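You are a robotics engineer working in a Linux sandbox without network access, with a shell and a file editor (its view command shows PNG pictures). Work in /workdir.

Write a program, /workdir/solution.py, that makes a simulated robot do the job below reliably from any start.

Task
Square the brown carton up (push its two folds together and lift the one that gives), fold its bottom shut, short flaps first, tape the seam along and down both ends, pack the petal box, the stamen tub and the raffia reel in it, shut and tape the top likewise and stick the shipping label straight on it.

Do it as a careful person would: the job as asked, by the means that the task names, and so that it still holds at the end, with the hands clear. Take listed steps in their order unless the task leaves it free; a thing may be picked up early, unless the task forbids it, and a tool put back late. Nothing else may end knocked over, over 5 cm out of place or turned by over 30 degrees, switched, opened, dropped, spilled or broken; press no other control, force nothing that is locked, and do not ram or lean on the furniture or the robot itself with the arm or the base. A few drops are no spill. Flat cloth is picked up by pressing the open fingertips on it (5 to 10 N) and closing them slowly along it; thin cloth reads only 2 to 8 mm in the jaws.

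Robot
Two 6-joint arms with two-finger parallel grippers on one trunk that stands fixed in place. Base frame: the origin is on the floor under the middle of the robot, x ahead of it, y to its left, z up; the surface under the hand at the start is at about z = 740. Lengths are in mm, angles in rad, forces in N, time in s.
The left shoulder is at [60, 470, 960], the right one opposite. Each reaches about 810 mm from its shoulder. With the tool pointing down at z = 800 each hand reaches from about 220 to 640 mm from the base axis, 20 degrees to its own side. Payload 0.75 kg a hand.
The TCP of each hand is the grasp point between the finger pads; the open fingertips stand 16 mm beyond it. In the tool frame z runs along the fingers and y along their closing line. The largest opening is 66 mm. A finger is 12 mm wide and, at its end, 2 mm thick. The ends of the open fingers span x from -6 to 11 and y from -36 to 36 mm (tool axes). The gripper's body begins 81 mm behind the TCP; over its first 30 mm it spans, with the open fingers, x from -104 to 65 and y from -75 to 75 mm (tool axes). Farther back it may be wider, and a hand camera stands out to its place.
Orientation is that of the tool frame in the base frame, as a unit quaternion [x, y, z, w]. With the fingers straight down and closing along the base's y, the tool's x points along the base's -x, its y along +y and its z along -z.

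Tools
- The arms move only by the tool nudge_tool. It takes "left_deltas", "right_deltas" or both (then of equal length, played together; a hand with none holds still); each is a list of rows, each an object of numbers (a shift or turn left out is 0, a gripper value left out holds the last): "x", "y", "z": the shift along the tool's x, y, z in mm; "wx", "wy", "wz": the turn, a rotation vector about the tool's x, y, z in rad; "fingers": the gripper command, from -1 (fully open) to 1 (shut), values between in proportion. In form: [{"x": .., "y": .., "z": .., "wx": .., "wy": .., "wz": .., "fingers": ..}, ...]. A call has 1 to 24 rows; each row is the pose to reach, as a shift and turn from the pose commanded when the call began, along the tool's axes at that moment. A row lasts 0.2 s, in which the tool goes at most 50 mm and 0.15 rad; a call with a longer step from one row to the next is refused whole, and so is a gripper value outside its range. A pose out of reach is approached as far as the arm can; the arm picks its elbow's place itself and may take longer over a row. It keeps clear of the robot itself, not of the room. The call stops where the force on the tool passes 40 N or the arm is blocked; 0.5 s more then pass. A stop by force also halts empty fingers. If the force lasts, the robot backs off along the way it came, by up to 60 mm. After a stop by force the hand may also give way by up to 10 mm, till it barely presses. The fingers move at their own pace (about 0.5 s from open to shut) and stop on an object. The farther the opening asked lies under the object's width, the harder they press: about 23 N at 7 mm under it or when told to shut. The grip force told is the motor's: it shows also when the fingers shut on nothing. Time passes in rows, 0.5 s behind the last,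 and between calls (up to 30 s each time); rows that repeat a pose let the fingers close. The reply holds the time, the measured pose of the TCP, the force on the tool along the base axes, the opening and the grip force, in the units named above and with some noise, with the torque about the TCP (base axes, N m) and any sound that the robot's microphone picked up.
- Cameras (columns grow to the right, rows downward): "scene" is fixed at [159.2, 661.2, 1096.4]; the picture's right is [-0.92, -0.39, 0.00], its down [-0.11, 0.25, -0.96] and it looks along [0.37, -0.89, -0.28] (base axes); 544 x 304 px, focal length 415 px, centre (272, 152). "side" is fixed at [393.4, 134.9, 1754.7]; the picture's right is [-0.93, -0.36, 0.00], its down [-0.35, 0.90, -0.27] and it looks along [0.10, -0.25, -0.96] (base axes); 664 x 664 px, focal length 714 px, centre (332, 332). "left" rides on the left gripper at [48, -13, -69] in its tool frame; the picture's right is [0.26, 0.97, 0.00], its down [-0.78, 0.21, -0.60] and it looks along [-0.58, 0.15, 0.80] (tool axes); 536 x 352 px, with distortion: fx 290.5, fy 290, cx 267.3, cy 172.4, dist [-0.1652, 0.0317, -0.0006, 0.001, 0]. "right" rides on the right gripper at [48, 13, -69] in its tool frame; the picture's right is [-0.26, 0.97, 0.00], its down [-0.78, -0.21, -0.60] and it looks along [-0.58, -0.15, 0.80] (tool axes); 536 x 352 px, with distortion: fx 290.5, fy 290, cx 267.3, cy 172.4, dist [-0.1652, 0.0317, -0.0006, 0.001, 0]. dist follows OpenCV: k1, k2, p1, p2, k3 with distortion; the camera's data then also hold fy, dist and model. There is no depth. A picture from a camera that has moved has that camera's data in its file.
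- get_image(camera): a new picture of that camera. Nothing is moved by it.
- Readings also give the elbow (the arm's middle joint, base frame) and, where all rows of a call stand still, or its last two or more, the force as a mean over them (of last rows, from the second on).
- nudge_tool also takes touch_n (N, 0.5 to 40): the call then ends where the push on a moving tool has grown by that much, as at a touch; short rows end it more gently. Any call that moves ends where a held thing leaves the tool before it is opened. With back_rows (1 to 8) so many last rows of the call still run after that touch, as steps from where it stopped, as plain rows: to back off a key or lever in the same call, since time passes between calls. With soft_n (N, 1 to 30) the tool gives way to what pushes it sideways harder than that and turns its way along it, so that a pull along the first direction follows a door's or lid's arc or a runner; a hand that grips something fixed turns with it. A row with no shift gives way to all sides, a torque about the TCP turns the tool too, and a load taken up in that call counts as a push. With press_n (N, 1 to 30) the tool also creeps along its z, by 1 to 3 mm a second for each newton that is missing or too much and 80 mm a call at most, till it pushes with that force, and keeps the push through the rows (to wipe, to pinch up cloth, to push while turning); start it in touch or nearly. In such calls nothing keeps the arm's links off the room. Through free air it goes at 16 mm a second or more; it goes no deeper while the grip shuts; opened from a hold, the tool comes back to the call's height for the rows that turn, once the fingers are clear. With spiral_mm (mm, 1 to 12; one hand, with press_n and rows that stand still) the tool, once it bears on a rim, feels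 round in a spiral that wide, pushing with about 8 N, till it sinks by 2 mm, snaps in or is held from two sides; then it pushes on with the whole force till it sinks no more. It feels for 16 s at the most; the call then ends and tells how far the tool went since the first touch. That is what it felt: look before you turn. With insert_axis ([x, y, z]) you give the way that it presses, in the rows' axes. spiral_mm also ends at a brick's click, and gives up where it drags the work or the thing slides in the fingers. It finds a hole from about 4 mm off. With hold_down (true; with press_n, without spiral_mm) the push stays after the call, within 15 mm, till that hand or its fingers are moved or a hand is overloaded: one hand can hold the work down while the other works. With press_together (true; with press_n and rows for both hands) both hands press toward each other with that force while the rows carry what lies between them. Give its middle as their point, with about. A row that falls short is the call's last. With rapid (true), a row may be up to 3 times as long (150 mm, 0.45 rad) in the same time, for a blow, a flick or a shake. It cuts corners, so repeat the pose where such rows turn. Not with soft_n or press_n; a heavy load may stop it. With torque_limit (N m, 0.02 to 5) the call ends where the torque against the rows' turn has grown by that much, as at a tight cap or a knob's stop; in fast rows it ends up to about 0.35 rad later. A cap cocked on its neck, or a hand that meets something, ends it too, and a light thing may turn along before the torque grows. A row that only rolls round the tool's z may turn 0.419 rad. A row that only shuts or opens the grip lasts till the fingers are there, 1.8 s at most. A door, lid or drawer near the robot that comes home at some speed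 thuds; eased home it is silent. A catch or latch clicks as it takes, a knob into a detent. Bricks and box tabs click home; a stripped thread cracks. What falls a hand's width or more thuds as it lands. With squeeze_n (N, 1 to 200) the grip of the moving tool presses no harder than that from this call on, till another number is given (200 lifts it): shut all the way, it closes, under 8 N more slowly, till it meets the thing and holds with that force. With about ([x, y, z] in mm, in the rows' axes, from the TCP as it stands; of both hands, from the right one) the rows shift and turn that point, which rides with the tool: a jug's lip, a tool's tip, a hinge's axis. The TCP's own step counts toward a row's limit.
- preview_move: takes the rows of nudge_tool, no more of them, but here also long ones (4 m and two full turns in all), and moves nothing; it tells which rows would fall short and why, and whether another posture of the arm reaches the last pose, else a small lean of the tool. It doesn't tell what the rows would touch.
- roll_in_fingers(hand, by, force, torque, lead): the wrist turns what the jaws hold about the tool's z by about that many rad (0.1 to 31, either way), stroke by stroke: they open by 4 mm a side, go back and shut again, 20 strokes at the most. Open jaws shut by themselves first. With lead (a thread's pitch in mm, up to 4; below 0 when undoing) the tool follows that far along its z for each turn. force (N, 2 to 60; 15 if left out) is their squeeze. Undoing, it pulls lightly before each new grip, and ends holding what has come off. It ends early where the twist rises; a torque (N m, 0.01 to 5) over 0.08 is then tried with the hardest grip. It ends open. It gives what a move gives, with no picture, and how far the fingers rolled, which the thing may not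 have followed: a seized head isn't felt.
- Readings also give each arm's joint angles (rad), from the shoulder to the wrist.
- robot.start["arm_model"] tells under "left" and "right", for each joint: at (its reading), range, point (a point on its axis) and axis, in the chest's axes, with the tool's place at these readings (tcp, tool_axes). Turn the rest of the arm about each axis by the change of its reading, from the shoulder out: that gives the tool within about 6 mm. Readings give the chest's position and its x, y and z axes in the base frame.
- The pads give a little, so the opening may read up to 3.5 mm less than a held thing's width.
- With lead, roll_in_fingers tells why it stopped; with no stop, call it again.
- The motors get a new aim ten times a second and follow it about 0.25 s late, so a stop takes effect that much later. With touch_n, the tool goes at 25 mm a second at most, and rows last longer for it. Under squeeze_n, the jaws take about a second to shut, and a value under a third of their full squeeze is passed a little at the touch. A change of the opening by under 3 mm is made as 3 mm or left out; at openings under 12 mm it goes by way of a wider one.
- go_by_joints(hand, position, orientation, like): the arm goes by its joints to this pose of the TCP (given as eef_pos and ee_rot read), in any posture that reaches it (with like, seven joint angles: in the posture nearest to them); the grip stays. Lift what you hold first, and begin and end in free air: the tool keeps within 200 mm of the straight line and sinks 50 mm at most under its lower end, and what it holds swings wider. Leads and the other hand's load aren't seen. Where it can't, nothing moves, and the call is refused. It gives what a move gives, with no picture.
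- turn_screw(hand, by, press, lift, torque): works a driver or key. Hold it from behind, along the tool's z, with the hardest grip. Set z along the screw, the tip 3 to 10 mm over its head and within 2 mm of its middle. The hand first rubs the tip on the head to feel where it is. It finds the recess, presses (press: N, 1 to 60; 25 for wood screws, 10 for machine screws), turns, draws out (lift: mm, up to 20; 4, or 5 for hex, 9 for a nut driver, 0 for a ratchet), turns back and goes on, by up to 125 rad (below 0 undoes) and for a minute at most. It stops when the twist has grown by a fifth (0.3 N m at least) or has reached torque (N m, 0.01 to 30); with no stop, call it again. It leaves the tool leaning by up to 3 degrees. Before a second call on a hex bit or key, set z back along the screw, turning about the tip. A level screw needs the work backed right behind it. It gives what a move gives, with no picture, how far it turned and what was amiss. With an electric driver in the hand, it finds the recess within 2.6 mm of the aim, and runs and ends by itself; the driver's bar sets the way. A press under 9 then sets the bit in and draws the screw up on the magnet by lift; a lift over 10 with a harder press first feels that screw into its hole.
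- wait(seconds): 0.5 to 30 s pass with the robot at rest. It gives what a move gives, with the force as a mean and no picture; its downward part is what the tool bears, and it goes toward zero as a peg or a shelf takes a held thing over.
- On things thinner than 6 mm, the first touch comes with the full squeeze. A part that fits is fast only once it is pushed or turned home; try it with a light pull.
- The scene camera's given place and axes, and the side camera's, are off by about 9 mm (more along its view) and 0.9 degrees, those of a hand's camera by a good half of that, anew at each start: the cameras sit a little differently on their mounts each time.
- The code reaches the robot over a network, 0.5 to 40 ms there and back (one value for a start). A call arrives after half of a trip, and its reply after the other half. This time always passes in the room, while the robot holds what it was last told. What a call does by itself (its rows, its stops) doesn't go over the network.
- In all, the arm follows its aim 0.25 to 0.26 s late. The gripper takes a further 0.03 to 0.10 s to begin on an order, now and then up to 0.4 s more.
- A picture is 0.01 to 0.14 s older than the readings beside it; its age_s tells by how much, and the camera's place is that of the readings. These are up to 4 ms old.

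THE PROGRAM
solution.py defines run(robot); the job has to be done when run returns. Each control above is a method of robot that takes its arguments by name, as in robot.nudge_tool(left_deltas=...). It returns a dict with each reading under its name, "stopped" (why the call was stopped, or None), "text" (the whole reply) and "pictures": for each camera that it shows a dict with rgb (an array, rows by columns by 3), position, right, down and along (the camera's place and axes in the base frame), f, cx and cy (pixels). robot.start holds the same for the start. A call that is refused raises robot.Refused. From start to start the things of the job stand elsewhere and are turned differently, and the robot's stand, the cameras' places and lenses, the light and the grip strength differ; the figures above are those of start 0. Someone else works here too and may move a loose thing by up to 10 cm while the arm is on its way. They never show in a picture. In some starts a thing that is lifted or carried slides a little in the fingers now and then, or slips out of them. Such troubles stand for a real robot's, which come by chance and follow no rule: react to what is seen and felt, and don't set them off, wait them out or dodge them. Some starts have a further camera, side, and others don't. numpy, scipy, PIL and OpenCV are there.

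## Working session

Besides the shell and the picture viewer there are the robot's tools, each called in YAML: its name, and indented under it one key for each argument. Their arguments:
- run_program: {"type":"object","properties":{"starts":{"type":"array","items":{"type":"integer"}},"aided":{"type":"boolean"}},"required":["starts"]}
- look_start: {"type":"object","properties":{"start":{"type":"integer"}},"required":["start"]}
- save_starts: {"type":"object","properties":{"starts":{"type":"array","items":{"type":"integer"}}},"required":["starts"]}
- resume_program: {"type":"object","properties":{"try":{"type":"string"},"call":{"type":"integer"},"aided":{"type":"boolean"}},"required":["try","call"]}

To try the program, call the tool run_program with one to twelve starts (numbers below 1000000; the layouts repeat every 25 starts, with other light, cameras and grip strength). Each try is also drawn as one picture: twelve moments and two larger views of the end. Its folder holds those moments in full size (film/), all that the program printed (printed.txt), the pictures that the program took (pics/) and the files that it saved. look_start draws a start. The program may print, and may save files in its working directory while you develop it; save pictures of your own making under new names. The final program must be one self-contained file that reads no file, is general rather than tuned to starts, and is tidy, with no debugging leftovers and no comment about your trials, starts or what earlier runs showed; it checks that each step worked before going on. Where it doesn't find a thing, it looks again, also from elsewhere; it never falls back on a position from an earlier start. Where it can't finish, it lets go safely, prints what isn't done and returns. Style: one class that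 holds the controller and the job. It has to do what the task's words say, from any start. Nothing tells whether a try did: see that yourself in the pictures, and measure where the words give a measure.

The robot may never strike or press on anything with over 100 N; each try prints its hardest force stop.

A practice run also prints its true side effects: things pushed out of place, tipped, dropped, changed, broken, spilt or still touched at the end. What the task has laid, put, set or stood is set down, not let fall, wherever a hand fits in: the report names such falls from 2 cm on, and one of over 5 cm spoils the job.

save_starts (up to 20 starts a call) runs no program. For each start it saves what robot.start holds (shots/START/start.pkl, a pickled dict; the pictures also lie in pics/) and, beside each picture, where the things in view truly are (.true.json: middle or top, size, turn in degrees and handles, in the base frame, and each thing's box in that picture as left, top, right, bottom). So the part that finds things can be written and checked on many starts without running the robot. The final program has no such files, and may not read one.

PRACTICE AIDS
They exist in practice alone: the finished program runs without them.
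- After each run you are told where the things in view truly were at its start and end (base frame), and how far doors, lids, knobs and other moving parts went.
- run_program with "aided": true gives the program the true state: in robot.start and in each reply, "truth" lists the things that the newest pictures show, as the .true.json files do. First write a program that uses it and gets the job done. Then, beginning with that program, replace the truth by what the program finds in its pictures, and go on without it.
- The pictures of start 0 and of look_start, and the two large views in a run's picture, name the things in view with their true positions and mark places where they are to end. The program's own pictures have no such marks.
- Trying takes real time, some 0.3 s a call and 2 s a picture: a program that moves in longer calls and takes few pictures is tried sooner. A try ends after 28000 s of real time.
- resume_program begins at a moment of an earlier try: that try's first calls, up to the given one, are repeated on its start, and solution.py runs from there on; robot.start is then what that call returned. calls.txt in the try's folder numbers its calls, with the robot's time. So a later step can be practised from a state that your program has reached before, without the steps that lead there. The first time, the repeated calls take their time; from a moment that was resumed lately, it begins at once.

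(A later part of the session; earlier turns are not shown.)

```bash
cd /workdir; cat dev/job/a_geom.py
```

```text
"""Squares a flat carton, shuts and tapes its bottom, packs it, shuts and tapes its top and labels it."""
import itertools

import cv2
import numpy as np
from scipy.optimize import least_squares
from scipy.spatial.transform import Rotation

HANDS, OTHER = ('left', 'right'), {'left': 'right', 'right': 'left'}
OPEN, SHUT = -1.0, 1.0
TABLE = 740.0


# ---------------------------------------------------------------- geometry (mm, degrees)

def vec(*values):
    return np.array(values, float)


def unit(v):
    return np.asarray(v, float) / np.linalg.norm(v)


def sin(degrees):
    return np.sin(np.radians(degrees))


def cos(degrees):
    return np.cos(np.radians(degrees))


def wrap(degrees, period=360.0):
    return (degrees + period / 2) % period - period / 2


def heading(v):
    return np.degrees(np.arctan2(v[1], v[0]))


def rx(a):
    c, s = cos(a), sin(a)
    return np.array([[1, 0, 0], [0, c, -s], [0, s, c]])


def ry(a):
    c, s = cos(a), sin(a)
    return np.array([[c, 0, s], [0, 1, 0], [-s, 0, c]])


def rz(a):
    c, s = cos(a), sin(a)
    return np.array([[c, -s, 0], [s, c, 0], [0, 0, 1]])


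def rotvec(R):
    return Rotation.from_matrix(R).as_rotvec()


def rotmat(w):
    return Rotation.from_rotvec(w).as_matrix()


def frame(z, x):
    """The frame with this z axis whose x axis is nearest to x."""
    z = unit(z)
    x = unit(np.asarray(x, float) - z * np.dot(x, z))
    return np.column_stack([x, np.cross(z, x), z])


UP = vec(0, 0, 1)
DOWN = frame(-UP, [-1, 0, 0])


def by_tip(place, R, side=0.0):
    """The pose that has the fingers' end, `side` mm along their closing line, at a place."""
    return place - R @ vec(0, side, 16), R


def tool(azimuth, tilt, roll=0.0):
    """Fingers leaning from straight down toward an azimuth, camera underneath, then rolled."""
    return rz(azimuth) @ ry(-tilt) @ DOWN @ rz(roll)


def jaws(opening):
    """The gripper command for an opening."""
    return 1 - opening / 33


# ---------------------------------------------------------------- the arms (joint angles in rad)

SHOULDER = {'left': vec(60, 470, 960), 'right': vec(60, -470, 960)}
MIRROR = {'left': -1.0, 'right': 1.0}
UPPER_ARM, FOREARM, HAND_LENGTH = vec(59.55, 0, 300), 300.0, 199.7
LOWEST = vec(-3.054, -1.815, 0.035, -3.054, -1.8326, -3.054)
HIGHEST = vec(3.054, 1.2217, 3.1067, 3.054, 2.199, 3.054)
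FRICTION_BAND = vec(4, 16, 8, 2, 3, 1.5) * 1e-3
STIFFNESS = vec(165, 320, 350, 90, 170, 15) * 1e3
SAG_PER_TORQUE = vec(0, 3.6, 1.9, 15, 13, 0) * 1e-6
FLANGE = ry(90)
CAMERA_PLACE = {'left': vec(48, -13, -69), 'right': vec(48, 13, -69)}
CAMERA_AXES = {'left': frame([-0.5767, 0.1545, 0.8022], [0.2588, 0.9659, 0]),
               'right': frame([-0.5767, -0.1545, 0.8022], [-0.2588, 0.9659, 0])}


def chain(hand, q):
    """The TCP, the tool's axes, and a point and the direction of each joint's axis."""
    m, a = MIRROR[hand], np.degrees(q)
    waist = rz(m * a[0])
    upper = waist @ ry(a[1])
    fore = upper @ ry(a[2] - 90)
    rolled = fore @ rx(m * a[3])
    R = rolled @ ry(a[4]) @ rx(m * a[5]) @ FLANGE
    shoulder = SHOULDER[hand]
    elbow = shoulder + upper @ UPPER_ARM
    wrist = elbow + FOREARM * fore[:, 0]
    points = np.array([shoulder, shoulder, elbow, wrist, wrist, wrist])
    axes = np.array([m * UP, waist[:, 1], waist[:, 1], m * fore[:, 0], rolled[:, 1], m * R[:, 2]])
    return wrist + HAND_LENGTH * R[:, 2], R, points, axes


def forward(hand, q):
    return chain(hand, q)[:2]


def inverse(hand, p, R, near):
    """The joint angles for a pose in the wrist posture nearest to `near`; None if the arm is too short."""
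    m, d = MIRROR[hand], p - HAND_LENGTH * R[:, 2] - SHOULDER[hand]
    reach, upper = np.linalg.norm(d), np.linalg.norm(UPPER_ARM)
    if not 50 < reach < upper + FOREARM:
        return None
    waist, rise = np.arctan2(d[1], d[0]), np.arctan2(d[2], np.hypot(d[0], d[1]))
    at_shoulder = np.arccos((upper ** 2 + reach ** 2 - FOREARM ** 2) / (2 * upper * reach))
    at_wrist = np.arccos((FOREARM ** 2 + reach ** 2 - upper ** 2) / (2 * FOREARM * reach))
    shoulder = np.pi / 2 - rise - at_shoulder - np.arctan2(UPPER_ARM[0], UPPER_ARM[2])
    pitch = at_wrist - rise
    M = (rz(np.degrees(waist)) @ ry(np.degrees(pitch))).T @ R @ FLANGE.T
    postures = [vec(m * waist, shoulder, pitch + np.pi / 2 - shoulder, m * np.arctan2(s * M[1, 0], -s * M[2, 0]),
                    s * np.arccos(np.clip(M[0, 0], -1, 1)), m * np.arctan2(s * M[0, 1], s * M[0, 2])) for s in (1, -1)]
    return min(postures, key=lambda q: np.abs(q - near).sum())


def droop(hand, q, push):
    """How far the soft joints rest from their command under the arm's weight while the TCP exerts `push`."""
    p, R, points, axes = chain(hand, q)
    shoulder, elbow, wrist = points[1:4]
    weights = [(7.8, (shoulder + elbow) / 2, 2), (7.4, (elbow + wrist) / 2, 3), (7.8, wrist + 90 * R[:, 2], 6)]
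    own = sum((np.cross(at - points, -weight * UP) * axes).sum(1) * (np.arange(6) < joints)
              for weight, at, joints in weights)
    return own * SAG_PER_TORQUE - (np.cross(p - points, push) * axes).sum(1) / STIFFNESS


# ---------------------------------------------------------------- the things, as lists of convex solids

LENGTH, WIDTH, CARD = 240.0, 170.0, 3.7
FLAP, SLOT = 86.0, 3.3
HINGE = (50.7, 47.0)
SIDE, END = (WIDTH + CARD) / 2, (LENGTH + CARD) / 2
CUBE = np.array([[x, y, z] for x in (-.5, .5) for y in (-.5, .5) for z in (-.5, .5)])


def carton_plates(corner, flaps):
    """The carton's plates about its middle: long walls along x, the tube along z, `corner` degrees between the walls.

    `flaps` holds how far the flaps are folded in, at the +z end and then the -z end, for the sides -y, +x, +y, -x.
    """
    long, short = vec(LENGTH, 0, 0), WIDTH * vec(cos(corner), sin(corner), 0)
    plates = []
    for side, (edge, middle) in enumerate([(long, -short / 2), (short, long / 2), (-long, short / 2), (-short, -long / 2)]):
        along = unit(edge)
        out, hinge = vec(along[1], -along[0], 0), HINGE[side % 2]
        middle = middle + out * CARD / 2
        plates.append(middle + CUBE @ np.array([edge, CARD * out, 2 * hinge * UP]))
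        for end, angle in ((1, flaps[side]), (-1, flaps[4 + side])):
            way, normal = end * cos(angle) * UP - sin(angle) * out, end * sin(angle) * UP + cos(angle) * out
            plates.append(middle + end * hinge * UP + FLAP / 2 * way
                          + CUBE @ np.array([edge - 2 * SLOT * along, CARD * normal, FLAP * way]))
    return np.array(plates)


def lying_pose(x, y, yaw, corner):
    """The middle and axes of the tube lying on a long wall, given that wall's middle; +z is the carton's bottom."""
    axes = rz(yaw) @ np.array([[0, 0, -1], [-1, 0, 0], [0, 1, 0]])
    return vec(x, y, TABLE + CARD) + axes @ vec(cos(corner), sin(corner), 0) * WIDTH / 2, axes


def lying_solids(lying):
    middle, axes = lying_pose(*lying)
    return middle + carton_plates(lying[3], np.zeros(8)) @ axes.T


def drum(x, y, radius, low, high):
    return np.array([[x + radius * cos(a), y + radius * sin(a), z] for a in range(0, 360, 15) for z in (low, high)])


def block(low, high):
    """A box with as many vertices as a drum."""
    return np.tile(np.add(low, high) / 2 + CUBE * np.subtract(high, low), (6, 1))


def placed(solids, x, y, yaw):
    return vec(x, y, TABLE) + np.asarray(solids) @ rz(yaw).T


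# ---------------------------------------------------------------- pictures

FOCAL, CANVAS, BLOOM, CELL = 290.0, (620, 400), 0.6, 4.0
CENTRE = vec(*CANVAS) / 2
FINGERS = ([(0, 108), (222, 102), (228, 140), (100, 400), (0, 400)], [(388, 158), (425, 152), (620, 255), (620, 400), (420, 400)])


def project(camera, points):
    place, axes = camera
    local = (points - place) @ axes
    return CENTRE + FOCAL * local[..., :2] / np.maximum(local[..., 2:], 15.0)


def unproject(camera, pixels, height):
    """Where the rays through these pixels meet a level plane."""
    place, axes = camera
    pixels = np.asarray(pixels, float)
    rays = np.concatenate([(pixels - CENTRE) / FOCAL, np.ones_like(pixels[..., :1])], -1) @ axes.T
    return place + rays * (height - place[2]) / np.minimum(rays[..., 2:], -1e-3)


def sample(image, pixels):
    grid = pixels.astype(np.float32).reshape(len(pixels), -1, 2)
    return cv2.remap(image, grid[..., 0], grid[..., 1], cv2.INTER_LINEAR).reshape(pixels.shape[:-1])


def silhouette(camera, solids, shrink=4):
    cover = np.zeros((CANVAS[1] // shrink, CANVAS[0] // shrink), np.uint8)
    for pixels in np.round(project(camera, solids) * 16 / shrink).astype(np.int32):
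        cv2.fillConvexPoly(cover, cv2.convexHull(pixels), 1, shift=4)
    return cover > 0


def outline(camera, solids, spacing=7.0):
    """Points on the solids' joint outline: two vertex numbers, the share between them, and the outward normal."""
    corners = project(camera, solids).astype(np.float32)
    cover, marks = np.zeros(CANVAS[::-1], np.uint8), []
    for k, pixels in enumerate(corners):
        hull = cv2.convexHull(pixels, returnPoints=False)[:, 0]
        cv2.fillConvexPoly(cover, np.round(pixels[hull] * 16).astype(np.int32), 1, shift=4)
        for i, j in zip(hull, np.roll(hull, -1)):
            step = pixels[j] - pixels[i]
            count = min(int(np.hypot(*step) / spacing + 0.6), 80)
            if count:
                normal = vec(step[1], -step[0]) / np.hypot(*step)
                marks += [(k * len(pixels) + i, k * len(pixels) + j, (n + 0.5) / count, *normal) for n in range(count)]
    marks = np.array(marks).reshape(-1, 5)
    if not len(marks):
        return marks
    beyond = locate(camera, solids, marks) + 2.0 * marks[:, 3:]
    return marks[sample(cover.astype(np.float32), beyond[:, None])[:, 0] < 0.5]


def locate(camera, solids, marks):
    vertices, share = solids.reshape(-1, 3), marks[:, 2:3]
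    return project(camera, (1 - share) * vertices[marks[:, 0].astype(int)] + share * vertices[marks[:, 1].astype(int)])


def find_edges(inside, clear, pixels, normals, reach):
    """How far along each normal the nearest step out of `inside` lies; nan where there is none in clear view."""
    steps = np.arange(-reach - 4, reach + 5)
    line = pixels[:, None] + steps[:, None] * normals[:, None]
    level, usable = sample(inside, line), sample(clear, line) > 0.99
    n = 2 * reach + 1
    before, after = level[:, 4:n + 4], level[:, 5:n + 5]
    found = ((before >= 0.5) & (after < 0.5) & (level[:, 2:n + 2] > 0.6) & (level[:, 7:n + 7] < 0.4)
             & usable[:, 2:n + 2] & usable[:, 5:n + 5] & usable[:, 8:n + 8])
    offsets = np.where(found, steps[4:n + 4] + (before - 0.5) / np.maximum(before - after, 1e-3) - BLOOM, np.inf)
    nearest = offsets[np.arange(len(pixels)), np.abs(offsets).argmin(1)]
    return np.where(np.isfinite(nearest), nearest, np.nan)
```

```bash
cd /workdir; cat dev/job/b_core.py
```

```text
# ---------------------------------------------------------------- the controller and the job

# Joint offsets, shoulder shift, camera shift and camera turn: how far each may be off.
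ERROR_SPREAD = np.r_[vec(25, 10, 10, 60, 50, 50) * 1e-3, [10.0] * 3, [5.0] * 3, [0.009] * 3]
# Camera places and spins that show those errors best.
SURVEY = {'right': [(420, -210, 1060, 10), (210, -160, 1060, 20), (230, -210, 1100, -80), (500, -500, 1050, -110),
                    (270, -420, 1040, -100), (260, -480, 1020, 90), (350, -30, 1050, -170), (530, -160, 1060, 180)],
          'left': [(220, -20, 1030, -30), (350, -70, 1060, 170), (500, 180, 1030, -110), (220, 60, 1020, 20),
                   (210, 60, 1090, 50), (470, 30, 1050, 60), (540, 140, 1080, 150), (250, 190, 1270, 120)]}
PARK = {'left': vec(300, 330, 1110), 'right': vec(300, -540, 1110)}
USUAL = vec(0, 0, 1, 0, 1, 0)
SEAM, TURNED = -20.0, 65.0
LONG_FLAP, SHORT_FLAP = {'right': 4, 'left': 6}, {1: 5, -1: 7}
# In the frame of the lying tape gun: from the table under its roll, x toward the roller.
GUN_GRIP, ROLLER, ROLLER_RADIUS, GUN_WEIGHT = vec(-92, -27.3, 27), vec(98, -61, 31), 11.5, 4.5
GUN = np.array([drum(0, 0, 53, 7, 54), block((-198, -37, 16), (-62, -17.5, 46)),
                block((-1, -59, 7), (1, 59, 54)) @ rz(29).T + (65, -17, 0), drum(*ROLLER[:2], ROLLER_RADIUS, 7, 54)])
GUN_IN_HAND = frame([-cos(55), 0, -sin(55)], [-sin(55), 0, cos(55)])
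# Each thing's colour, its solids, and the upright prism round it: half length, half width, rounding and height.
THINGS = {'raffia reel': ('card', np.array([drum(0, 0, 24, 0, 3), drum(0, 0, 19, 3, 48), drum(0, 0, 24, 48, 51)]), (0, 0, 24, 51)),
          'stamen tub': ('white', np.array([drum(0, 0, 26.5, 0, 58)]), (0, 0, 26.5, 58)),
          'petal box': ('pink', np.array([block((-60, -26, 0), (60, 26, 40))]), (60, 26, 0, 40)),
          'label': ('white', np.array([block((-57, -38, 74.5), (57, 38, 75.5))]), (57, 38, 0, 75)),
          'tape gun': ('gun', GUN, (0, 0, 53, 54))}
GOODS = ('raffia reel', 'stamen tub', 'petal box')
# Where each of the goods goes: along the seam, across it, and the right hand's azimuth and tilts.
SLOTS = {'raffia reel': (75, 33, 35, (38,)), 'stamen tub': (74, -33, -35, (38,)), 'petal box': (-22, 0, 0, (8, 16, 0))}
GRIP_HEIGHT = {'raffia reel': 39.0, 'stamen tub': 41.0, 'petal box': 28.0}
LEFT_TILTS = (15, 30, 0, 45, -20)
SCANS = {'left': [(-60, 170), (-60, 370), (80, 370), (80, 190)], 'right': [(0, -330), (0, -480), (110, -400)]}
HAND_BALLS = np.array([(x, side * y, z, radius) for side in (-1, 1) for x, y, z, radius in (
    (2, 35, 10, 7), (0, 38, -10, 9), (-2, 43, -35, 14), (-4, 48, -60, 19), (-2, 56, -92, 24), (-2, 20, -92, 24), (47, 13, -80, 25))]
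    + [(-45, 0, -103, 26), (-82, 0, -103, 28), (0, 0, -130, 34), (0, 0, -170, 34), (0, 0, -205, 34)], float)
BOX_VIEWS = {'left': [vec(-150, 190, 360), vec(10, 320, 270)], 'right': [vec(-140, -130, 370), vec(30, -300, 280)]}


class CartonPacker:
    """Holds the arms' controller, the vision and the steps of the job."""

    def __init__(self, robot):
        self.robot = robot
        self.reading = dict(robot.start)
        self.error = {hand: np.zeros(15) for hand in HANDS}
        self.slack = {hand: np.zeros(6) for hand in HANDS}
        self.push = {hand: np.zeros(3) for hand in HANDS}
        self.grip = {hand: OPEN for hand in HANDS}
        self.table_tone = {hand: vec(-0.07, 0.0) for hand in HANDS}
        self.joints, self.aim, self.command, self.pinch, self.things = {}, {}, {}, {}, {}
        self.loose, self.box, self.gun_home, self.clear_height = list(GOODS), None, None, 1030.0
        self.anchor(*HANDS)

    # ------------------------------------------------------------ moving

    def call(self, name, **arguments):
        reply = getattr(self.robot, name)(**arguments)
        self.reading.update(reply)
        return reply

    def read_joints(self, hand):
        return np.delete(np.asarray(self.reading[hand + '_joint angles'], float), 2)

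    def place_of(self, hand, q):
        p, R = forward(hand, q)
        return p + self.error[hand][6:9], R

    def pose(self, hand):
        """Where the tool truly is."""
        return self.place_of(hand, self.read_joints(hand) + self.error[hand][:6])

    def force(self, hand):
        return np.asarray(self.reading[hand + '_wrist_force'], float)

    def opening(self, hand):
        return self.reading[hand + '_gripper_width']

    def heard(self, sound):
        return any(line.startswith('heard') and sound in line for line in self.reading['text'].splitlines())

    def solve(self, hand, p, R, near=None, margin=0.01):
        """The true joint angles for a pose; None if it is out of reach."""
        q = inverse(hand, p - self.error[hand][6:9], R, self.joints[hand] if near is None else near)
        if q is not None:
            read = q - self.error[hand][:6]
            if (read > LOWEST + margin).all() and (read < HIGHEST - margin).all():
                return q
        return None

    def ease(self, hand, poses, near):
        """How far (rad) a way through poses keeps from the joints' limits, a straight wrist and the robot's own body."""
        least, q = np.inf, near
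        for (p0, R0, *_), (p1, R1, *_) in zip(poses, poses[1:] or poses):
            for share in np.linspace(0, 1, 6):
                p, R = p0 + share * (p1 - p0), R0 @ rotmat(share * rotvec(R0.T @ R1))
                before, q = q, self.solve(hand, p, R, q)
                if q is None or (least < np.inf and np.abs(q - before).max() > 1.5):
                    return -1.0
                wrist = p - HAND_LENGTH * R[:, 2]
                least = min(least, (q - LOWEST).min(), (HIGHEST - q).min(), abs(q[4]), q[2] - 0.35,
                            max(wrist[0] - 50, abs(wrist[1]) - 100) / 150)
        return least

    def easiest(self, hand, ways, enough=0.4):
        """The first of several ways that the arm follows with ease, else the best, and the posture to begin it in."""
        best = (0.0, None, None)
        for way in ways:
            for near in (USUAL, USUAL * vec(1, 1, 1, 1, -1, 1) + vec(0, 0, 0, 1, 0, -1), USUAL * vec(1, 1, 1, 1, -1, 1) - vec(0, 0, 0, 1, 0, -1)):
                ease = min(self.ease(hand, way, near), enough)
                if ease > best[0]:
                    best = ease, way, self.solve(hand, *way[0][:2], near)
                if ease == enough:
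                    return best[1:]
        if best[1] is None:
            raise RuntimeError(f'a place is out of the {hand} arm\'s reach')
        return best[1:]

    def order(self, hand, q, slack):
        """The joint command under which the arm comes to rest at the true angles q."""
        asked = q - self.error[hand][:6] + FRICTION_BAND * slack - droop(hand, q, self.push[hand])
        return np.clip(asked, LOWEST + 0.003, HIGHEST - 0.003)

    def anchor(self, *hands):
        """Takes the measured pose of a hand in free air as its aim, which clears any drift."""
        for hand in hands:
            self.joints[hand] = self.read_joints(hand) + self.error[hand][:6]
            self.aim[hand] = self.pose(hand)
            self.command[hand] = forward(hand, self.order(hand, self.joints[hand], self.slack[hand]))

    def travel(self, hand, p, R, near=USUAL):
        """Goes through free air by the joints."""
        q = self.solve(hand, p, R, near)
        if q is None:
            raise RuntimeError(f'a place is out of the {hand} arm\'s reach')
        slack = np.clip((q - self.joints[hand]) / 0.004, -1, 1)
        asked = self.order(hand, q, slack)
        place, axes = forward(hand, asked)
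        self.call('go_by_joints', hand=hand, position=place.tolist(), like=np.insert(asked, 2, 0).tolist(),
                  orientation=Rotation.from_matrix(axes).as_quat().tolist())
        self.joints[hand], self.aim[hand], self.command[hand], self.slack[hand] = q, (p, R), (place, axes), slack

    def stations(self, hand, state, goal, count):
        """The states of one arm, row by row, on its way to a waypoint: joint angles, or (place, axes, grip)."""
        (p0, R0), q0 = state['aim'], state['joints']
        for k in range(1, count + 1):
            if isinstance(goal, np.ndarray):
                q, grip = q0 + (goal - q0) * k / count, state['grip']
                aim = self.place_of(hand, q)
            else:
                p, R, grip = goal
                aim = p0 + (p - p0) * k / count, R0 @ rotmat(rotvec(R0.T @ R) * k / count)
                q = self.solve(hand, *aim, state['joints'])
                if q is None:
                    raise RuntimeError(f'a place is out of the {hand} arm\'s reach')
            slack = np.clip(state['slack'] + (q - state['joints']) / 0.004, -1, 1)
            state = dict(aim=aim, joints=q, slack=slack, grip=grip, command=forward(hand, self.order(hand, q, slack)))
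            yield state

    def rows(self, ways, step, turn):
        """Cuts the hands' waypoints, which they pass together, into rows that the robot accepts."""
        rows = [{hand: {key: getattr(self, key)[hand] for key in ('aim', 'joints', 'slack', 'grip', 'command')} for hand in ways}]
        for index in range(max(map(len, ways.values()))):
            goals, count = {}, 1.0
            for hand, way in ways.items():
                state, goal = rows[-1][hand], way[index] if index < len(way) else ()
                if isinstance(goal, np.ndarray):
                    count = max(count, np.abs(goal - state['joints']).max() / 0.08 * 35 / step)
                else:
                    kept = (*state['aim'], state['grip'])
                    goal = [old if new is None else new for new, old in zip((*goal, None, None, None), kept)]
                    count = max(count, np.linalg.norm(goal[0] - kept[0]) / step,
                                np.degrees(np.linalg.norm(rotvec(kept[1].T @ goal[1]))) / turn)
                goals[hand] = goal
            count = int(np.ceil(count - 1e-9))
            for states in zip(*[self.stations(hand, rows[-1][hand], goals[hand], count) for hand in ways]):
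                last, jumps = rows[-1], {}
                for hand, state in zip(ways, states):
                    (p0, R0), (p1, R1) = last[hand]['command'], state['command']
                    jumps[hand] = p0, R0, p1 - p0, rotvec(R0.T @ R1)
                parts = 1 + int(max(max(np.linalg.norm(d) / 49, np.linalg.norm(w) / 0.148) for _, _, d, w in jumps.values()))
                rows += [{hand: {**state, 'command': (p + d * k / parts, R @ rotmat(w * k / parts))}
                          for (hand, (p, R, d, w)), state in zip(jumps.items(), states)} for k in range(1, parts + 1)]
        return rows[1:]

    def move(self, left=None, right=None, step=35.0, turn=7.0, **options):
        """Moves one or both hands through waypoints; tells whether they got through without a stop."""
        ways = {hand: way if isinstance(way, list) else [way] for hand, way in zip(HANDS, (left, right)) if way is not None}
        rows = self.rows(ways, step, turn)
        for first in range(0, len(rows), 24):
            part, deltas = rows[first:first + 24], {}
            for hand in ways:
                p0, R0 = self.command[hand]
                deltas[hand + '_deltas'] = [
                    dict(zip(('x', 'y', 'z', 'wx', 'wy', 'wz', 'fingers'), map(float, (
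                        *(row[hand]['command'][0] - p0) @ R0, *rotvec(R0.T @ row[hand]['command'][1]), row[hand]['grip']))))
                    for row in part]
            reply = self.call('nudge_tool', **deltas, **options)
            for hand in ways:
                for key, value in part[-1][hand].items():
                    getattr(self, key)[hand] = value
            if reply['stopped'] or 'out of reach' in reply['text']:
                for hand in ways:
                    self.slack[hand] = np.zeros(6)
                self.anchor(*ways)
                return False
        return True

    def set_grip(self, hand, grip):
        if grip != self.grip[hand]:
            self.move(**{hand: [(None, None, grip)] * 3})

    def settle(self, within, **goals):
        """Moves through free air and makes up for what the soft joints fall short by."""
        self.move(**goals, step=10)
        for _ in range(4):
            self.anchor(*goals)
            if all(np.linalg.norm(self.aim[hand][0] - goal[0]) < within for hand, goal in goals.items()):
                return
            self.move(**goals, step=10)

    def back_off(self, hand, distance, grip=None, rise=0.0):
        """Lets go and draws the hand back along its fingers, then up."""
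        self.push[hand] = np.zeros(3)
        p, R = self.aim[hand]
        p = p - distance * R[:, 2]
        self.move(**{hand: [(None, None, grip)] * (0 if grip is None else 3) + [(p, R), (p + rise * UP, R)]}, step=20)
        self.anchor(hand)

    # ------------------------------------------------------------ seeing

    def view(self, hand):
        """A picture of a hand's camera, freed of distortion, as brightness and two colour ratios."""
        picture = self.call('get_image', camera=hand)['pictures'][hand]
        lens = np.array([[picture['f'], 0, picture['cx']], [0, picture['fy'], picture['cy']], [0, 0, 1]])
        ideal = np.array([[FOCAL, 0, CENTRE[0]], [0, FOCAL, CENTRE[1]], [0, 0, 1]])
        grid = cv2.initUndistortRectifyMap(lens, np.asarray(picture['dist']), None, ideal, CANVAS, cv2.CV_32FC1)
        rgb = cv2.remap(cv2.GaussianBlur(picture['rgb'].astype(np.float32), (0, 0), 0.7), *grid, cv2.INTER_LINEAR)
        free = np.ones(CANVAS[::-1], np.float32)
        for wedge in FINGERS:
            cv2.fillPoly(free, [np.array(wedge, np.int32)], 0)
        free = free[:, ::int(-MIRROR[hand])] * (cv2.remap(np.ones(picture['rgb'].shape[:2], np.float32), *grid, cv2.INTER_LINEAR) > 0.99)
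        light, logs = rgb.mean(2), np.log(rgb + 4)
        q = self.read_joints(hand)
        p, R = forward(hand, q)
        axes = np.column_stack([picture['right'], picture['down'], picture['along']])
        return dict(hand=hand, joints=q, mount=((picture['position'] - p) @ R, R.T @ axes), light=light,
                    tone=logs[..., ::2] - logs[..., 1:2], free=free)

    def camera(self, view, error=None):
        """The true place and axes of the camera that took a view."""
        error = self.error[view['hand']] if error is None else error
        p, R = forward(view['hand'], view['joints'] + error[:6])
        return p + error[6:9] + R @ (view['mount'][0] + error[9:12]), R @ view['mount'][1] @ rotmat(error[12:15])

    def aim_camera(self, hand, place, target, spin):
        """The tool pose that has the camera at a place with the target in the gap between the fingers."""
        R = frame(target - place, [-sin(spin), cos(spin), 0]) @ rx(-10) @ CAMERA_AXES[hand].T
        return place - R @ CAMERA_PLACE[hand], R

    def look_from(self, hand, place, target):
        """Takes a view from a place, with the hand spun as little as its reach allows."""
        for spin in sorted(range(-90, 91, 15), key=abs):
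            pose = self.aim_camera(hand, place, target, heading(place - SHOULDER[hand]) + spin)
            if self.solve(hand, *pose, USUAL, 0.1) is not None:
                break
        self.set_grip(hand, OPEN)
        self.travel(hand, *pose)
        self.call('wait', seconds=0.5)
        return self.view(hand)

    def learn_table_tone(self, views):
        """Takes the table's colour as the reference for a camera, which cancels its colour cast."""
        hand, tones = views[0]['hand'], []
        pixels = np.mgrid[:CANVAS[0]:4, :CANVAS[1]:4].T
        for view in views:
            x, y, _ = np.moveaxis(unproject(self.camera(view), pixels, TABLE), -1, 0)
            tone, light = view['tone'][::4, ::4], view['light'][::4, ::4]
            tones.append(tone[(view['free'][::4, ::4] > 0) & (light > 45) & (light < 140) & (x > 380) & (x < 680)
                              & (y > -650) & (y < 400) & (np.abs(tone - (-0.07, 0)).max(2) < 0.18)])
        self.table_tone[hand] = np.median(np.concatenate(tones), 0)

    def shows(self, view, colour):
        """Per pixel, from 0 to 1, how much it has the colour of a thing."""
        red, blue = np.moveaxis(view['tone'] - self.table_tone[view['hand']], -1, 0)
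        card = np.clip(np.minimum((red - blue) / 0.66, -blue / 0.3), 0, 1)
        if colour in ('card', 'gun'):
            return (card if colour == 'card' else np.clip(red - blue - 0.35, 0, 1)).astype(np.float32)
        table = (np.hypot(red, blue) < 0.05) & (view['light'] > 35) & (view['light'] < 160) & (view['free'] > 0)
        bright = view['light'] / (np.median(view['light'][table]) if table.any() else 90) - 1.2
        pale, pink = np.clip(np.minimum(bright, 2 - 2.5 * card), 0, 1), np.clip(np.minimum(red + blue - 0.07, red - 0.07) / 0.12, 0, 1)
        return (np.maximum(pink, 0.75 * pale) if colour == 'pink' else pale * (1 - pink)).astype(np.float32)

    def clear(self, view, colour):
        """The pixels that are free of the fingers and light enough to tell a colour by."""
        return view['free'] * (view['light'] > (8 if colour == 'gun' else 30))

    def fit(self, views, colour, scene, guess, spread, reaches):
        """Fits the outline of a model to the views; `scene(x)` gives its solids and the cameras.

        Returns the parameters, their uncertainty, and how many outline points lie on an edge and how many don't.
        """
        guess, spread, size = np.asarray(guess, float), np.asarray(spread, float), len(guess)
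        maps, x = [(self.shows(view, colour), self.clear(view, colour)) for view in views], np.zeros(size)
        for reach in reaches:
            solids, cameras = scene(guess + x * spread)
            sights, misses, in_view = [], [], 0
            for camera, (inside, clear) in zip(cameras, maps):
                marks = outline(camera, solids)
                if len(marks):
                    pixels = locate(camera, solids, marks)
                    offsets = find_edges(inside, clear, pixels, marks[:, 3:], reach)
                    in_view += np.sum(sample(clear, (pixels + 4 * marks[:, 3:])[:, None]) > 0.99)
                    marks = marks[np.isfinite(offsets)]
                    misses += list(offsets[np.isfinite(offsets)])
                sights.append(marks)

            def across(at):
                solids, cameras = scene(guess + at * spread)
                return np.concatenate([(locate(camera, solids, marks) * marks[:, 3:]).sum(1) for camera, marks in zip(cameras, sights)])

            here, misses, change = across(x), np.array(misses), np.zeros(size)
            slope = np.column_stack([(across(x + 0.01 * e) - here) / 0.01 for e in np.eye(size)])
            for scale in (0.6, 0.4, 0.3, 0.2, 0.2):
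                weight = 0.5 / (1 + ((misses - slope @ change) / max(scale * reach, 0.8)) ** 2) ** 2 / max(reach / 6, 1)
                normal = slope.T * weight @ slope + np.eye(size)
                change = np.linalg.solve(normal, slope.T * weight @ misses - x)
            x = x + change
        hits = int(np.sum(np.abs(misses - slope @ change) < 2.5))
        return guess + x * spread, np.sqrt(np.diag(np.linalg.inv(normal))) * spread, hits, max(in_view - hits, 0)

    def measure(self, views, colour, model, guess, spread):
        """Slides and turns a model till it covers the colour best, then fits its outline; None if it doesn't match."""
        cameras = [self.camera(view) for view in views]
        evidence = [((2 * self.shows(view, colour) - 1) * self.clear(view, colour))[::4, ::4] for view in views]

        def cover(x):
            solids = model(x)
            return sum(seen[silhouette(camera, solids)].sum() for seen, camera in zip(evidence, cameras))

        x, strides = np.asarray(guess, float), np.diag(spread)[:3]
        for scale in (1.5, 0.7, 0.3):
            for _ in range(8):
                x, before = max([x, *(x + scale * strides), *(x - scale * strides)], key=cover), x
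                if x is before:
                    break
        x, doubt, hits, misses = self.fit(views, colour, lambda at: (model(at), cameras), x, spread, (25, 18, 12, 8, 5, 4))
        log('  seen', colour, x, doubt, hits, misses)
        return x if hits > 0.6 * misses and hits > 15 else None

    def plan_view(self, views, colour, height):
        """The views laid onto a level plane: a grid of places, and the colour's share there (nan where unseen)."""
        grid = np.stack([*np.meshgrid(np.arange(150, 800, CELL), np.arange(-800, 600, CELL), indexing='ij')], -1)
        points = np.concatenate([grid, np.full_like(grid[..., :1], height)], -1)
        total, count = 0, 0
        for view in views:
            pixels = project(self.camera(view), points)
            seen = sample(self.clear(view, colour), pixels) > 0.99
            total, count = total + seen * sample(self.shows(view, colour), pixels), count + seen
        return grid, np.where(count > 0, total / np.maximum(count, 1), np.nan)

    def spot(self, views, colour, solids, height, yaws, where):
        """The place and turn, among those `where` allows, at which a shape has its colour with none round it, and how well."""
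        grid, share = self.plan_view(views, colour, TABLE + height)
        evidence, best = np.nan_to_num(2 * share - 1).astype(np.float32), (-np.inf,)
        reach = int(np.hypot(solids[..., 0], solids[..., 1]).max() / CELL) + 8
        for yaw in yaws:
            inside = np.zeros((2 * reach + 1,) * 2, np.uint8)
            for corners in np.round(16 * ((solids @ rz(yaw).T)[..., 1::-1] / CELL + reach)).astype(np.int32):
                cv2.fillConvexPoly(inside, cv2.convexHull(corners), 1, shift=4)
            ring = cv2.dilate(inside, cv2.getStructuringElement(cv2.MORPH_ELLIPSE, (11, 11))) - inside
            score = cv2.filter2D(evidence, -1, (inside / inside.sum() - ring / ring.sum()).astype(np.float32) / 2, borderType=cv2.BORDER_CONSTANT)
            score[~where(*np.moveaxis(grid, -1, 0))] = -np.inf
            if score.max() > best[0]:
                best = score.max(), np.r_[grid.reshape(-1, 2)[score.argmax()], yaw]
        return best[::-1]

    def spot_flat_carton(self, views):
        half = vec(HINGE[0] + FLAP, (LENGTH + WIDTH) / 2, 0)
        (x, y, yaw), _ = self.spot(views, 'card', block(-half, half)[None], 10, range(-45, 46, 5), lambda x, y: x > 330)
        return vec(x, y, yaw) + rz(yaw)[:, 1] * WIDTH / 2

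    def calibrate(self):
        """Finds the flat carton and, from many views of it, each arm's joint offsets and camera mount."""
        self.travel('left', PARK['left'], DOWN)
        views = []
        for place in (vec(250, -150, 1200), vec(250, -350, 1200)):
            self.travel('right', *self.aim_camera('right', place, vec(480, place[1], TABLE), 0))
            views.append(self.view('right'))
        self.learn_table_tone(views)
        rough = self.spot_flat_carton(views)
        middle, _ = lying_pose(*rough, 2)
        for hand, stations in SURVEY.items():
            for *place, spin in stations:
                pose = self.aim_camera(hand, vec(*place), middle, spin)
                if self.solve(hand, *pose, USUAL, 0.05) is not None:
                    self.travel(hand, *pose)
                    self.call('wait', seconds=0.5)
                    views.append(self.view(hand))
            self.travel(hand, PARK[hand], DOWN)
            self.learn_table_tone([view for view in views if view['hand'] == hand])
        return self.learn_errors(views, rough)

    def learn_errors(self, views, rough):
        def scene(x):
            errors = dict(zip(HANDS, (x[:15], x[15:30])))
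            return lying_solids((*x[30:], 2)), [self.camera(view, errors[view['hand']]) for view in views]

        x, doubt, hits, misses = self.fit(views, 'card', scene, np.r_[np.zeros(30), rough], np.r_[ERROR_SPREAD, ERROR_SPREAD, 50, 50, 10],
                                          (50, 50, 35, 25, 16, 10, 6, 4, 3, 3))
        self.error = dict(zip(HANDS, (x[:15], x[15:30])))
        self.anchor(*HANDS)
        self.lying = np.r_[x[30:], 2.0]
        return x, doubt, hits, misses
```

```bash
cd /workdir; cat dev/job/c_goods.py dev/job/c_square.py dev/job/d_stand.py
```

```text
    # ------------------------------------------------------------ finding and moving the loose things

    def sight(self, name, views, radius):
        """Measures a thing in the views, within a radius of where it was last seen; tells whether it is there."""
        colour, solids, (length, _, _, height) = THINGS[name]
        last, label = self.things[name], self.things['label']

        def where(x, y):
            return (np.hypot(x - last[0], y - last[1]) < radius) & ((np.hypot(x - label[0], y - label[1]) > 50) | (name not in GOODS))

        yaws = range(-180, 180, 10) if name == 'tape gun' else range(-90, 90, 10) if length else [0]
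        at, score = self.spot(views, colour, solids, height, yaws, where)
        log('  spot', name, at, round(score, 2))
        at = self.measure(views, colour, lambda at: placed(solids, *at), at, (6, 6, 5)) if score > 0.4 else None
        if at is not None:
            self.things[name] = at
        return at is not None

    def look_at(self, hand, x, y, side=0.0, height=320.0):
        target = vec(x, y, TABLE + 30)
        return self.look_from(hand, target + rz(heading(SHOULDER[hand] - target) + side) @ vec(110, 0, height), target)

    def scan(self, hand):
        """Views of the table on a hand's side of the carton."""
        x, y = self.middle
        return [self.look_at(hand, x + ahead, y + aside, 0, 400) for ahead, aside in SCANS[hand]]

    def find(self, hand, name):
        """Looks for a thing where it was last seen, then all over that side of the table; tells whether it is there."""
        for sides in ((-40, 40), (0, 80), (-80, 20)):
            if self.sight(name, [self.look_at(hand, *self.things[name][:2], side) for side in sides], 130):
                return True
            self.sight(name, self.scan(hand), 500)
        return False

    def prisms(self, without=None):
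        """What stands about: rows of place, turn, half length, half width, rounding and top."""
        rows = [(*self.things[name], *THINGS[name][2][:3], TABLE + THINGS[name][2][3]) for name in self.loose if name != without]
        rows.append((*placed([14, 0, 0], *self.things['label'])[:2], self.things['label'][2], 72, 60, 0, TABLE + 76))
        if self.box is not None:
            rows.append((*self.box[:3], END + 4, SIDE + 4, 0, self.rim + FLAP))
        return np.array(rows + [(0, 0, 0, 185, 600, 0, TABLE + 95), (0, 0, 0, 999, 999, 0, TABLE - 10)])

    @staticmethod
    def room(balls, prisms):
        """The least distance between balls (place and radius) and upright prisms."""
        x, y, yaw, length, width, rounding, top = prisms.T
        dx, dy = balls[:, :1] - x, balls[:, 1:2] - y
        beyond = np.abs([dx * cos(yaw) + dy * sin(yaw), dy * cos(yaw) - dx * sin(yaw)]) - np.array([length, width])[:, None]
        return (np.hypot(np.maximum(np.hypot(*np.maximum(beyond, 0)) - rounding, 0), np.maximum(balls[:, 2:3] - top, 0)) - balls[:, 3:]).min()

    def arm_balls(self, hand, p, R):
        """Balls that fill the open hand and the near half of the forearm."""
        q = self.solve(hand, p, R, USUAL)
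        balls = np.c_[p + HAND_BALLS[:, :3] @ R.T, HAND_BALLS[:, 3]]
        if q is None:
            return balls
        elbow, wrist = chain(hand, q)[2][2:4]
        return np.r_[balls, [(*(wrist + share * (elbow - wrist)), 33) for share in (0.12, 0.25, 0.38, 0.5)]]

    def grip_way(self, hand, name, at, azimuth, tilt):
        """From high up, by a place where the camera sees a thing between the fingers, to the grip on it."""
        p, R = vec(*at[:2], TABLE + GRIP_HEIGHT[name]), tool(azimuth, tilt)
        before = p - 95 * R[:, 2]
        return [(vec(*(before + 35 * unit(SHOULDER[hand] - before))[:2], self.clear_height), R), (before, R), (p, R)]

    def best_grip(self, hand, name, at, tilts):
        """How good (up to 1) the best grip on a thing at a place is for reach and room, and its azimuth and tilt."""
        prisms, best = self.prisms(name), (-np.inf, None, None)
        azimuths = at[2] + np.array([0, 180]) if THINGS[name][2][0] else heading(vec(*at[:2], 0) - SHOULDER[hand]) + np.arange(-120, 121, 20)
        for azimuth, tilt in itertools.product(sorted(azimuths, key=lambda a: abs(wrap(a - 40 * MIRROR[hand]))), tilts):
            way = self.grip_way(hand, name, at, azimuth, tilt)
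            places = [a[0] + share * (b[0] - a[0]) for a, b in zip(way, way[1:]) for share in (0.35, 0.7, 1)]
            worth = min(self.ease(hand, way, USUAL) / 0.3, 1)
            if worth > best[0]:
                worth = min(worth, self.room(np.concatenate([self.arm_balls(hand, p, way[0][1]) for p in places]), prisms) / 20)
            if worth > best[0]:
                best = worth, azimuth, tilt
            if best[0] >= 1:
                break
        return best

    def holds(self, hand):
        return self.opening(hand) > 15

    def pick(self, hand, name, tilts):
        """Takes a thing after a last look at it and lifts it a little; returns the grip's azimuth and tilt, or None."""
        worth, azimuth, tilt = self.best_grip(hand, name, self.things[name], tilts)
        log(' pick', hand, name, self.things[name], round(worth, 2), azimuth, tilt)
        if worth < 0:
            return None
        planned = self.things[name]
        way = self.grip_way(hand, name, planned, azimuth, tilt)
        self.set_grip(hand, OPEN)
        self.travel(hand, *way[0])
        self.move(**{hand: way[1]})
        self.settle(2, **{hand: way[1]})
        if self.sight(name, [self.view(hand)], 40) and np.linalg.norm((self.things[name] - planned)[:2]) < 15:
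            azimuth += wrap(self.things[name][2] - azimuth, 180) * (THINGS[name][2][0] > 0)
            p, R = self.grip_way(hand, name, self.things[name], azimuth, tilt)[2]
            self.settle(1.5, **{hand: (p - 60 * R[:, 2], R)})
            if self.move(**{hand: (p, R)}, step=12):
                self.set_grip(hand, SHUT)
                self.move(**{hand: (p + 25 * UP, R)}, step=10)
                self.probe()
                if self.holds(hand):
                    return azimuth, tilt
        self.move(**{hand: [(None, None, OPEN)] * 3 + way[1::-1]})
        return None

    def set_down(self, hand, p, R):
        """Lowers what a hand holds to where it should rest and on till it does, and lets go."""
        self.settle(2, **{hand: (p + 14 * UP, R)})
        self.lower(hand, 28)
        self.set_grip(hand, OPEN)

    def free_places(self, name, near):
        """Places on the table, nearest first, where a thing would stand well clear of the rest."""
        x, y = self.middle
        length, width, rounding, _ = THINGS[name][2]
        places = itertools.product(x + np.arange(-80, 30, 20), np.arange(-30, y + 440, 20), range(-90, 90, 30) if length else [0])
        for at in sorted(places, key=lambda at: np.hypot(*np.subtract(at[:2], near))):
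            body = placed([[share * (length - width), 0, 20] for share in (-1, 0, 1)], *at)
            if self.room(np.c_[body, np.full(3, 1.3 * width + rounding)], self.prisms(name)[:-1]) > 20:
                yield vec(*at)

    def plan_shift(self, name, near, worth):
        """How good the left hand's best way is to move a thing to a free place, the place, and the hand's tilt.

        `worth(place)` tells how well, up to 1, a place will do.
        """
        grips = [(min(self.best_grip('left', name, self.things[name], [tilt])[0], 0.8), tilt) for tilt in LEFT_TILTS]
        best = (0.0, None, None)
        for at in self.free_places(name, near):
            most = worth(at)
            for good, tilt in grips:
                if min(good, most) > best[0]:
                    good = min(good, most, self.best_grip('left', name, at, [tilt])[0])
                    best = (good, at, tilt) if good > best[0] else best
            if best[0] >= max(grips)[0]:
                break
        return best

    def shift(self, name, at, tilt):
        """The left hand moves a thing to a place."""
        if self.pick('left', name, [tilt]) is None:
            return
        way = self.grip_way('left', name, at, self.best_grip('left', name, at, [tilt])[1], tilt)
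        (start, axes), (p, R) = self.aim['left'], way[2]
        if self.move(left=[(start + 70 * UP, axes), (p + 95 * UP, R), (p + 25 * UP, R)], step=25) and self.holds('left'):
            self.set_down('left', p, R)
            self.things[name] = at
            self.probe()
            self.move(left=way[1::-1])
        else:
            self.back_off('left', 0, OPEN, 130)

    # ------------------------------------------------------------ squaring the carton up

    def fold_pose(self, hand, place, yaw, lean, across):
        """Shut fingers with the back of one finger's end at a place, leaning toward the carton and along its fold."""
        push, ahead = MIRROR[hand] * rz(yaw)[:, 1], rz(yaw)[:, 0]
        z = unit(push * np.tan(np.radians(lean)) + ahead * np.tan(np.radians(across)) - UP)
        R = frame(z, np.cross(rz(yaw)[:, 1], z))
        return *by_tip(place + UP * 6 * abs(R[2, 0]) - 2 * push, R), SHUT

    def square(self):
        """Pushes the two folds together and lifts them, well past square, as the creases spring back."""
        x, y, yaw, _ = self.lying
        left = rz(yaw)[:, 1]
        fold = vec(x, y, TABLE) + left * LENGTH / 2
        across = next(a for a in range(0, 50, 5) if all(
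            self.solve('left', *self.fold_pose('left', fold + UP * z - 15 * left, yaw, 30, a)[:2], USUAL, 0.1) is not None for z in (0, 190)))

        def hands(front, end, back=0.0, rise=0.0):
            """The poses that hold the folds while the long wall stands at `front` degrees and the short one at `end`."""
            opened = min((front + end - 2) / 70, 1.0)
            ramps = 30 + 8 * opened, 24 + 11 * opened
            heights = LENGTH * sin(front) + 2.7 - 6 * min(front / 20, 1), WIDTH * sin(end) + 3 - 7 * opened
            runs = 0, LENGTH * cos(front) + WIDTH * cos(end)
            return {hand: self.fold_pose(hand, fold - left * run - MIRROR[hand] * left * (CARD * sin(angle) + back) + UP * (height + rise),
                                         yaw, ramp, across * (hand == 'left'))
                    for hand, ramp, height, run, angle in zip(HANDS, ramps, heights, runs, (front, end))}

        def squeeze(force):
            self.push = {hand: MIRROR[hand] * left * force for hand in HANDS}

        for hand, pose in hands(0, 2, 12, 170).items():
            self.travel(hand, *pose[:2])
        self.move(**hands(0, 2, 12, 40))
        for rise in (0, -1, 1, 0):
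            self.move(**hands(0, 2, 10, 8), step=10)
            self.settle(0.8, **hands(0, 2, 3, rise))
            force, spans = 0.0, []
            for end in (2, 2, 2, 2, 4, 6, 8, 11, 14, 18, 22):
                felt = (self.force('left') - self.force('right')) @ left / 2
                force = np.clip(force + min(0.7 * (26 - 1.4 * max(end - 11, 0) - felt), 10), 0, 35)
                squeeze(force)
                self.move(**hands(0, end, 0, rise), step=5)
                spans.append(np.linalg.norm(np.subtract(*[p + 16 * R[:, 2] for p, R in map(self.pose, HANDS)])))
            log(np.array(spans))
            if spans[-1] < spans[3] - 3:
                break
            self.move(**hands(0, 4), step=8)
            squeeze(0)
            self.move(**hands(0, 2, 10, 2), step=8)
            self.anchor(*HANDS)
        else:
            raise RuntimeError('the carton does not open')
        for front, end, force in ((4, 24, 8), (12, 28, 5), (22, 34, 3), (30, 40, 2), (37, 48, 2), (43, 57, 2), (49, 63, 2), (54, 70, 2), (62, 80, 3)):
            squeeze(force)
            self.move(**hands(front, end), step=12)
        squeeze(0)
        for front, end in ((50, 68), (40, 58), (30, 50), (15, 61), (4, 70)):
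            self.move(**hands(front, end), step=15)
        self.move(**hands(1, 74, 25), step=10)
        self.move(**hands(1, 74, 50, 130))
        self.anchor(*HANDS)

    def probe(self):
        pass

    # ------------------------------------------------------------ standing the tube on its top flaps

    def find_tube(self):
        """Measures the squared tube as it lies."""
        x, y, yaw, _ = self.lying
        middle, _ = lying_pose(x, y, yaw, 70)
        views = [self.look_from('left', vec(280, middle[1] / 2 + 190, 1130), middle),
                 self.look_from('right', vec(270, middle[1] - 80, 1200), middle)]

        self.lying = self.measure(views, 'card', lying_solids, (x, y, yaw, 70), (30, 30, 10, 15))

    def ways_up(self):
        """Ways to take the tube by its upper bottom flap and swing it, bottom up, to where `self.box` is."""
        x, y, yaw, corner = self.lying
        start = vec(x, y, TABLE + CARD) + rz(yaw) @ vec(-HINGE[0], -WIDTH * cos(corner), WIDTH * sin(corner) + CARD / 2)
        end = self.on_box(self.hinge('right'), DOWN)[0]
        for first, slant, early in itertools.product((15, 25, 35), (20, 10, 30, 0, -8, -15, -22), (0, 0.25)):
            in_flap = frame([cos(slant), sin(slant), 0], [sin(slant), -cos(slant), 0])

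            def held(moved, rise, turned, pitch):
                turn = rz(yaw + turned * (self.box[2] - 90 - yaw)) @ ry(pitch)
                return start + moved * (end - start) + rise * UP + turn @ vec(-50, 0, 0), turn @ in_flap

            p, R = held(0, 0, 0, 0)[0], held(0, 0, 0, first)[1]
            before = p - 68 * held(0, 0, 0, 0.6 * first)[1][:, 2]
            yield [(before + 120 * UP, R), (before, R, OPEN), (p, R), (p + 2.4 * first * UP, R)] + [
                held(*station) for station in ((0.1 + early, 110, early / 2, 42), (0.3 + early, 110, 0.2 + early, 58),
                                               (0.7 + early, 80, 0.6 + early, 75), (1, 45, 1, 91), (1, 30, 1, 91))]

    def stand_up(self):
        """Stands the tube bottom up; the right hand keeps hold of its flap."""
        self.rim = TABLE + FLAP + 2 * HINGE[0]
        self.box = vec(405, np.clip(self.lying[1], -190, -150), TURNED, 74, 0, 0, 0, 0)
        way, posture = self.easiest('right', self.ways_up())
        self.travel('left', PARK['left'], DOWN)
        self.travel('right', *way[0], posture)
        self.settle(2, right=way[1])
        self.move(right=way[2], step=12)
        (p, R), rise = way[2], way[3][0] - way[2][0]
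        slack = 50 * np.tan(np.arcsin(-R[2, 2]))
        self.set_grip('right', jaws(CARD + slack + 4))
        self.move(right=[(p + share * rise, R, jaws(CARD + (1 - share) * slack)) for share in (0.15, 0.4)], step=5)
        self.set_grip('right', SHUT)
        self.probe()
        self.move(right=way[3:], step=18, turn=5)
        self.anchor('right')
        self.probe()
        self.lower('right', 40)
        self.probe()

    def lower(self, hand, most, stride=4.0):
        """Lowers a hand till what it holds rests on something; tells whether it does."""
        p, R = self.aim[hand]
        lags = []
        for depth in np.arange(stride, most + stride, stride):
            self.move(**{hand: (p - depth * UP, R)})
            lags.append(self.pose(hand)[0][2] - self.aim[hand][0][2])
            if lags[-1] > min(lags) + 3.5:
                break
        log('  lags', np.array(lags))
        self.move(**{hand: (self.aim[hand][0] + (lags[-1] - min(lags) - 1) * UP, R)})
        self.anchor(hand)
        return lags[-1] > min(lags) + 3.5

    def box_solids(self, box):
        """The standing carton; `box` holds its place, turn and corner, and the flaps to the right, far, left and near."""
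        below = np.full(4, 0.0 if self.rim > TABLE + FLAP + HINGE[0] else 90.0)
        return vec(*box[:2], self.rim - HINGE[0]) + carton_plates(box[3], np.r_[box[4:], below]) @ rz(box[2]).T

    def find_box(self, *hands):
        """Measures the standing carton and its upper flaps."""
        middle = vec(*self.box[:2], self.rim - 30)
        views = [self.look_from(hand, middle + place, middle) for hand in hands for place in BOX_VIEWS[hand]]
        self.box = self.measure(views, 'card', self.box_solids, self.box, np.r_[25, 25, 8, 10, np.where(self.box[4:] > 85, 0.5, 12)])

    def note_pinch(self, hand):
        """Works out from the measured carton where a hand holds its long flap."""
        p, R = self.aim[hand]
        origin, turn, _ = self.on_box(self.hinge(hand), rx(-MIRROR[hand] * self.box[LONG_FLAP[hand]]))
        self.pinch[hand] = (p - origin) @ turn, turn.T @ R
        log('  pinch', self.pinch[hand][0], np.degrees(rotvec(self.pinch[hand][1] @ DOWN.T)))

    def carry_box(self, hand, x, y, yaw):
        """Carries the carton by the long flap that a hand holds."""
        start, way = self.box[:3].copy(), []
        for share in np.linspace(0, 1, 7):
            self.box[:3] = start + share * (vec(x, y, yaw) - start)
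            p, R, _ = self.flap_pinch(hand, self.box[LONG_FLAP[hand]])
            way.append((p + 22 * UP, R))
        self.move(**{hand: way}, step=15, turn=5)
        self.anchor(hand)
        self.lower(hand, 30)
```

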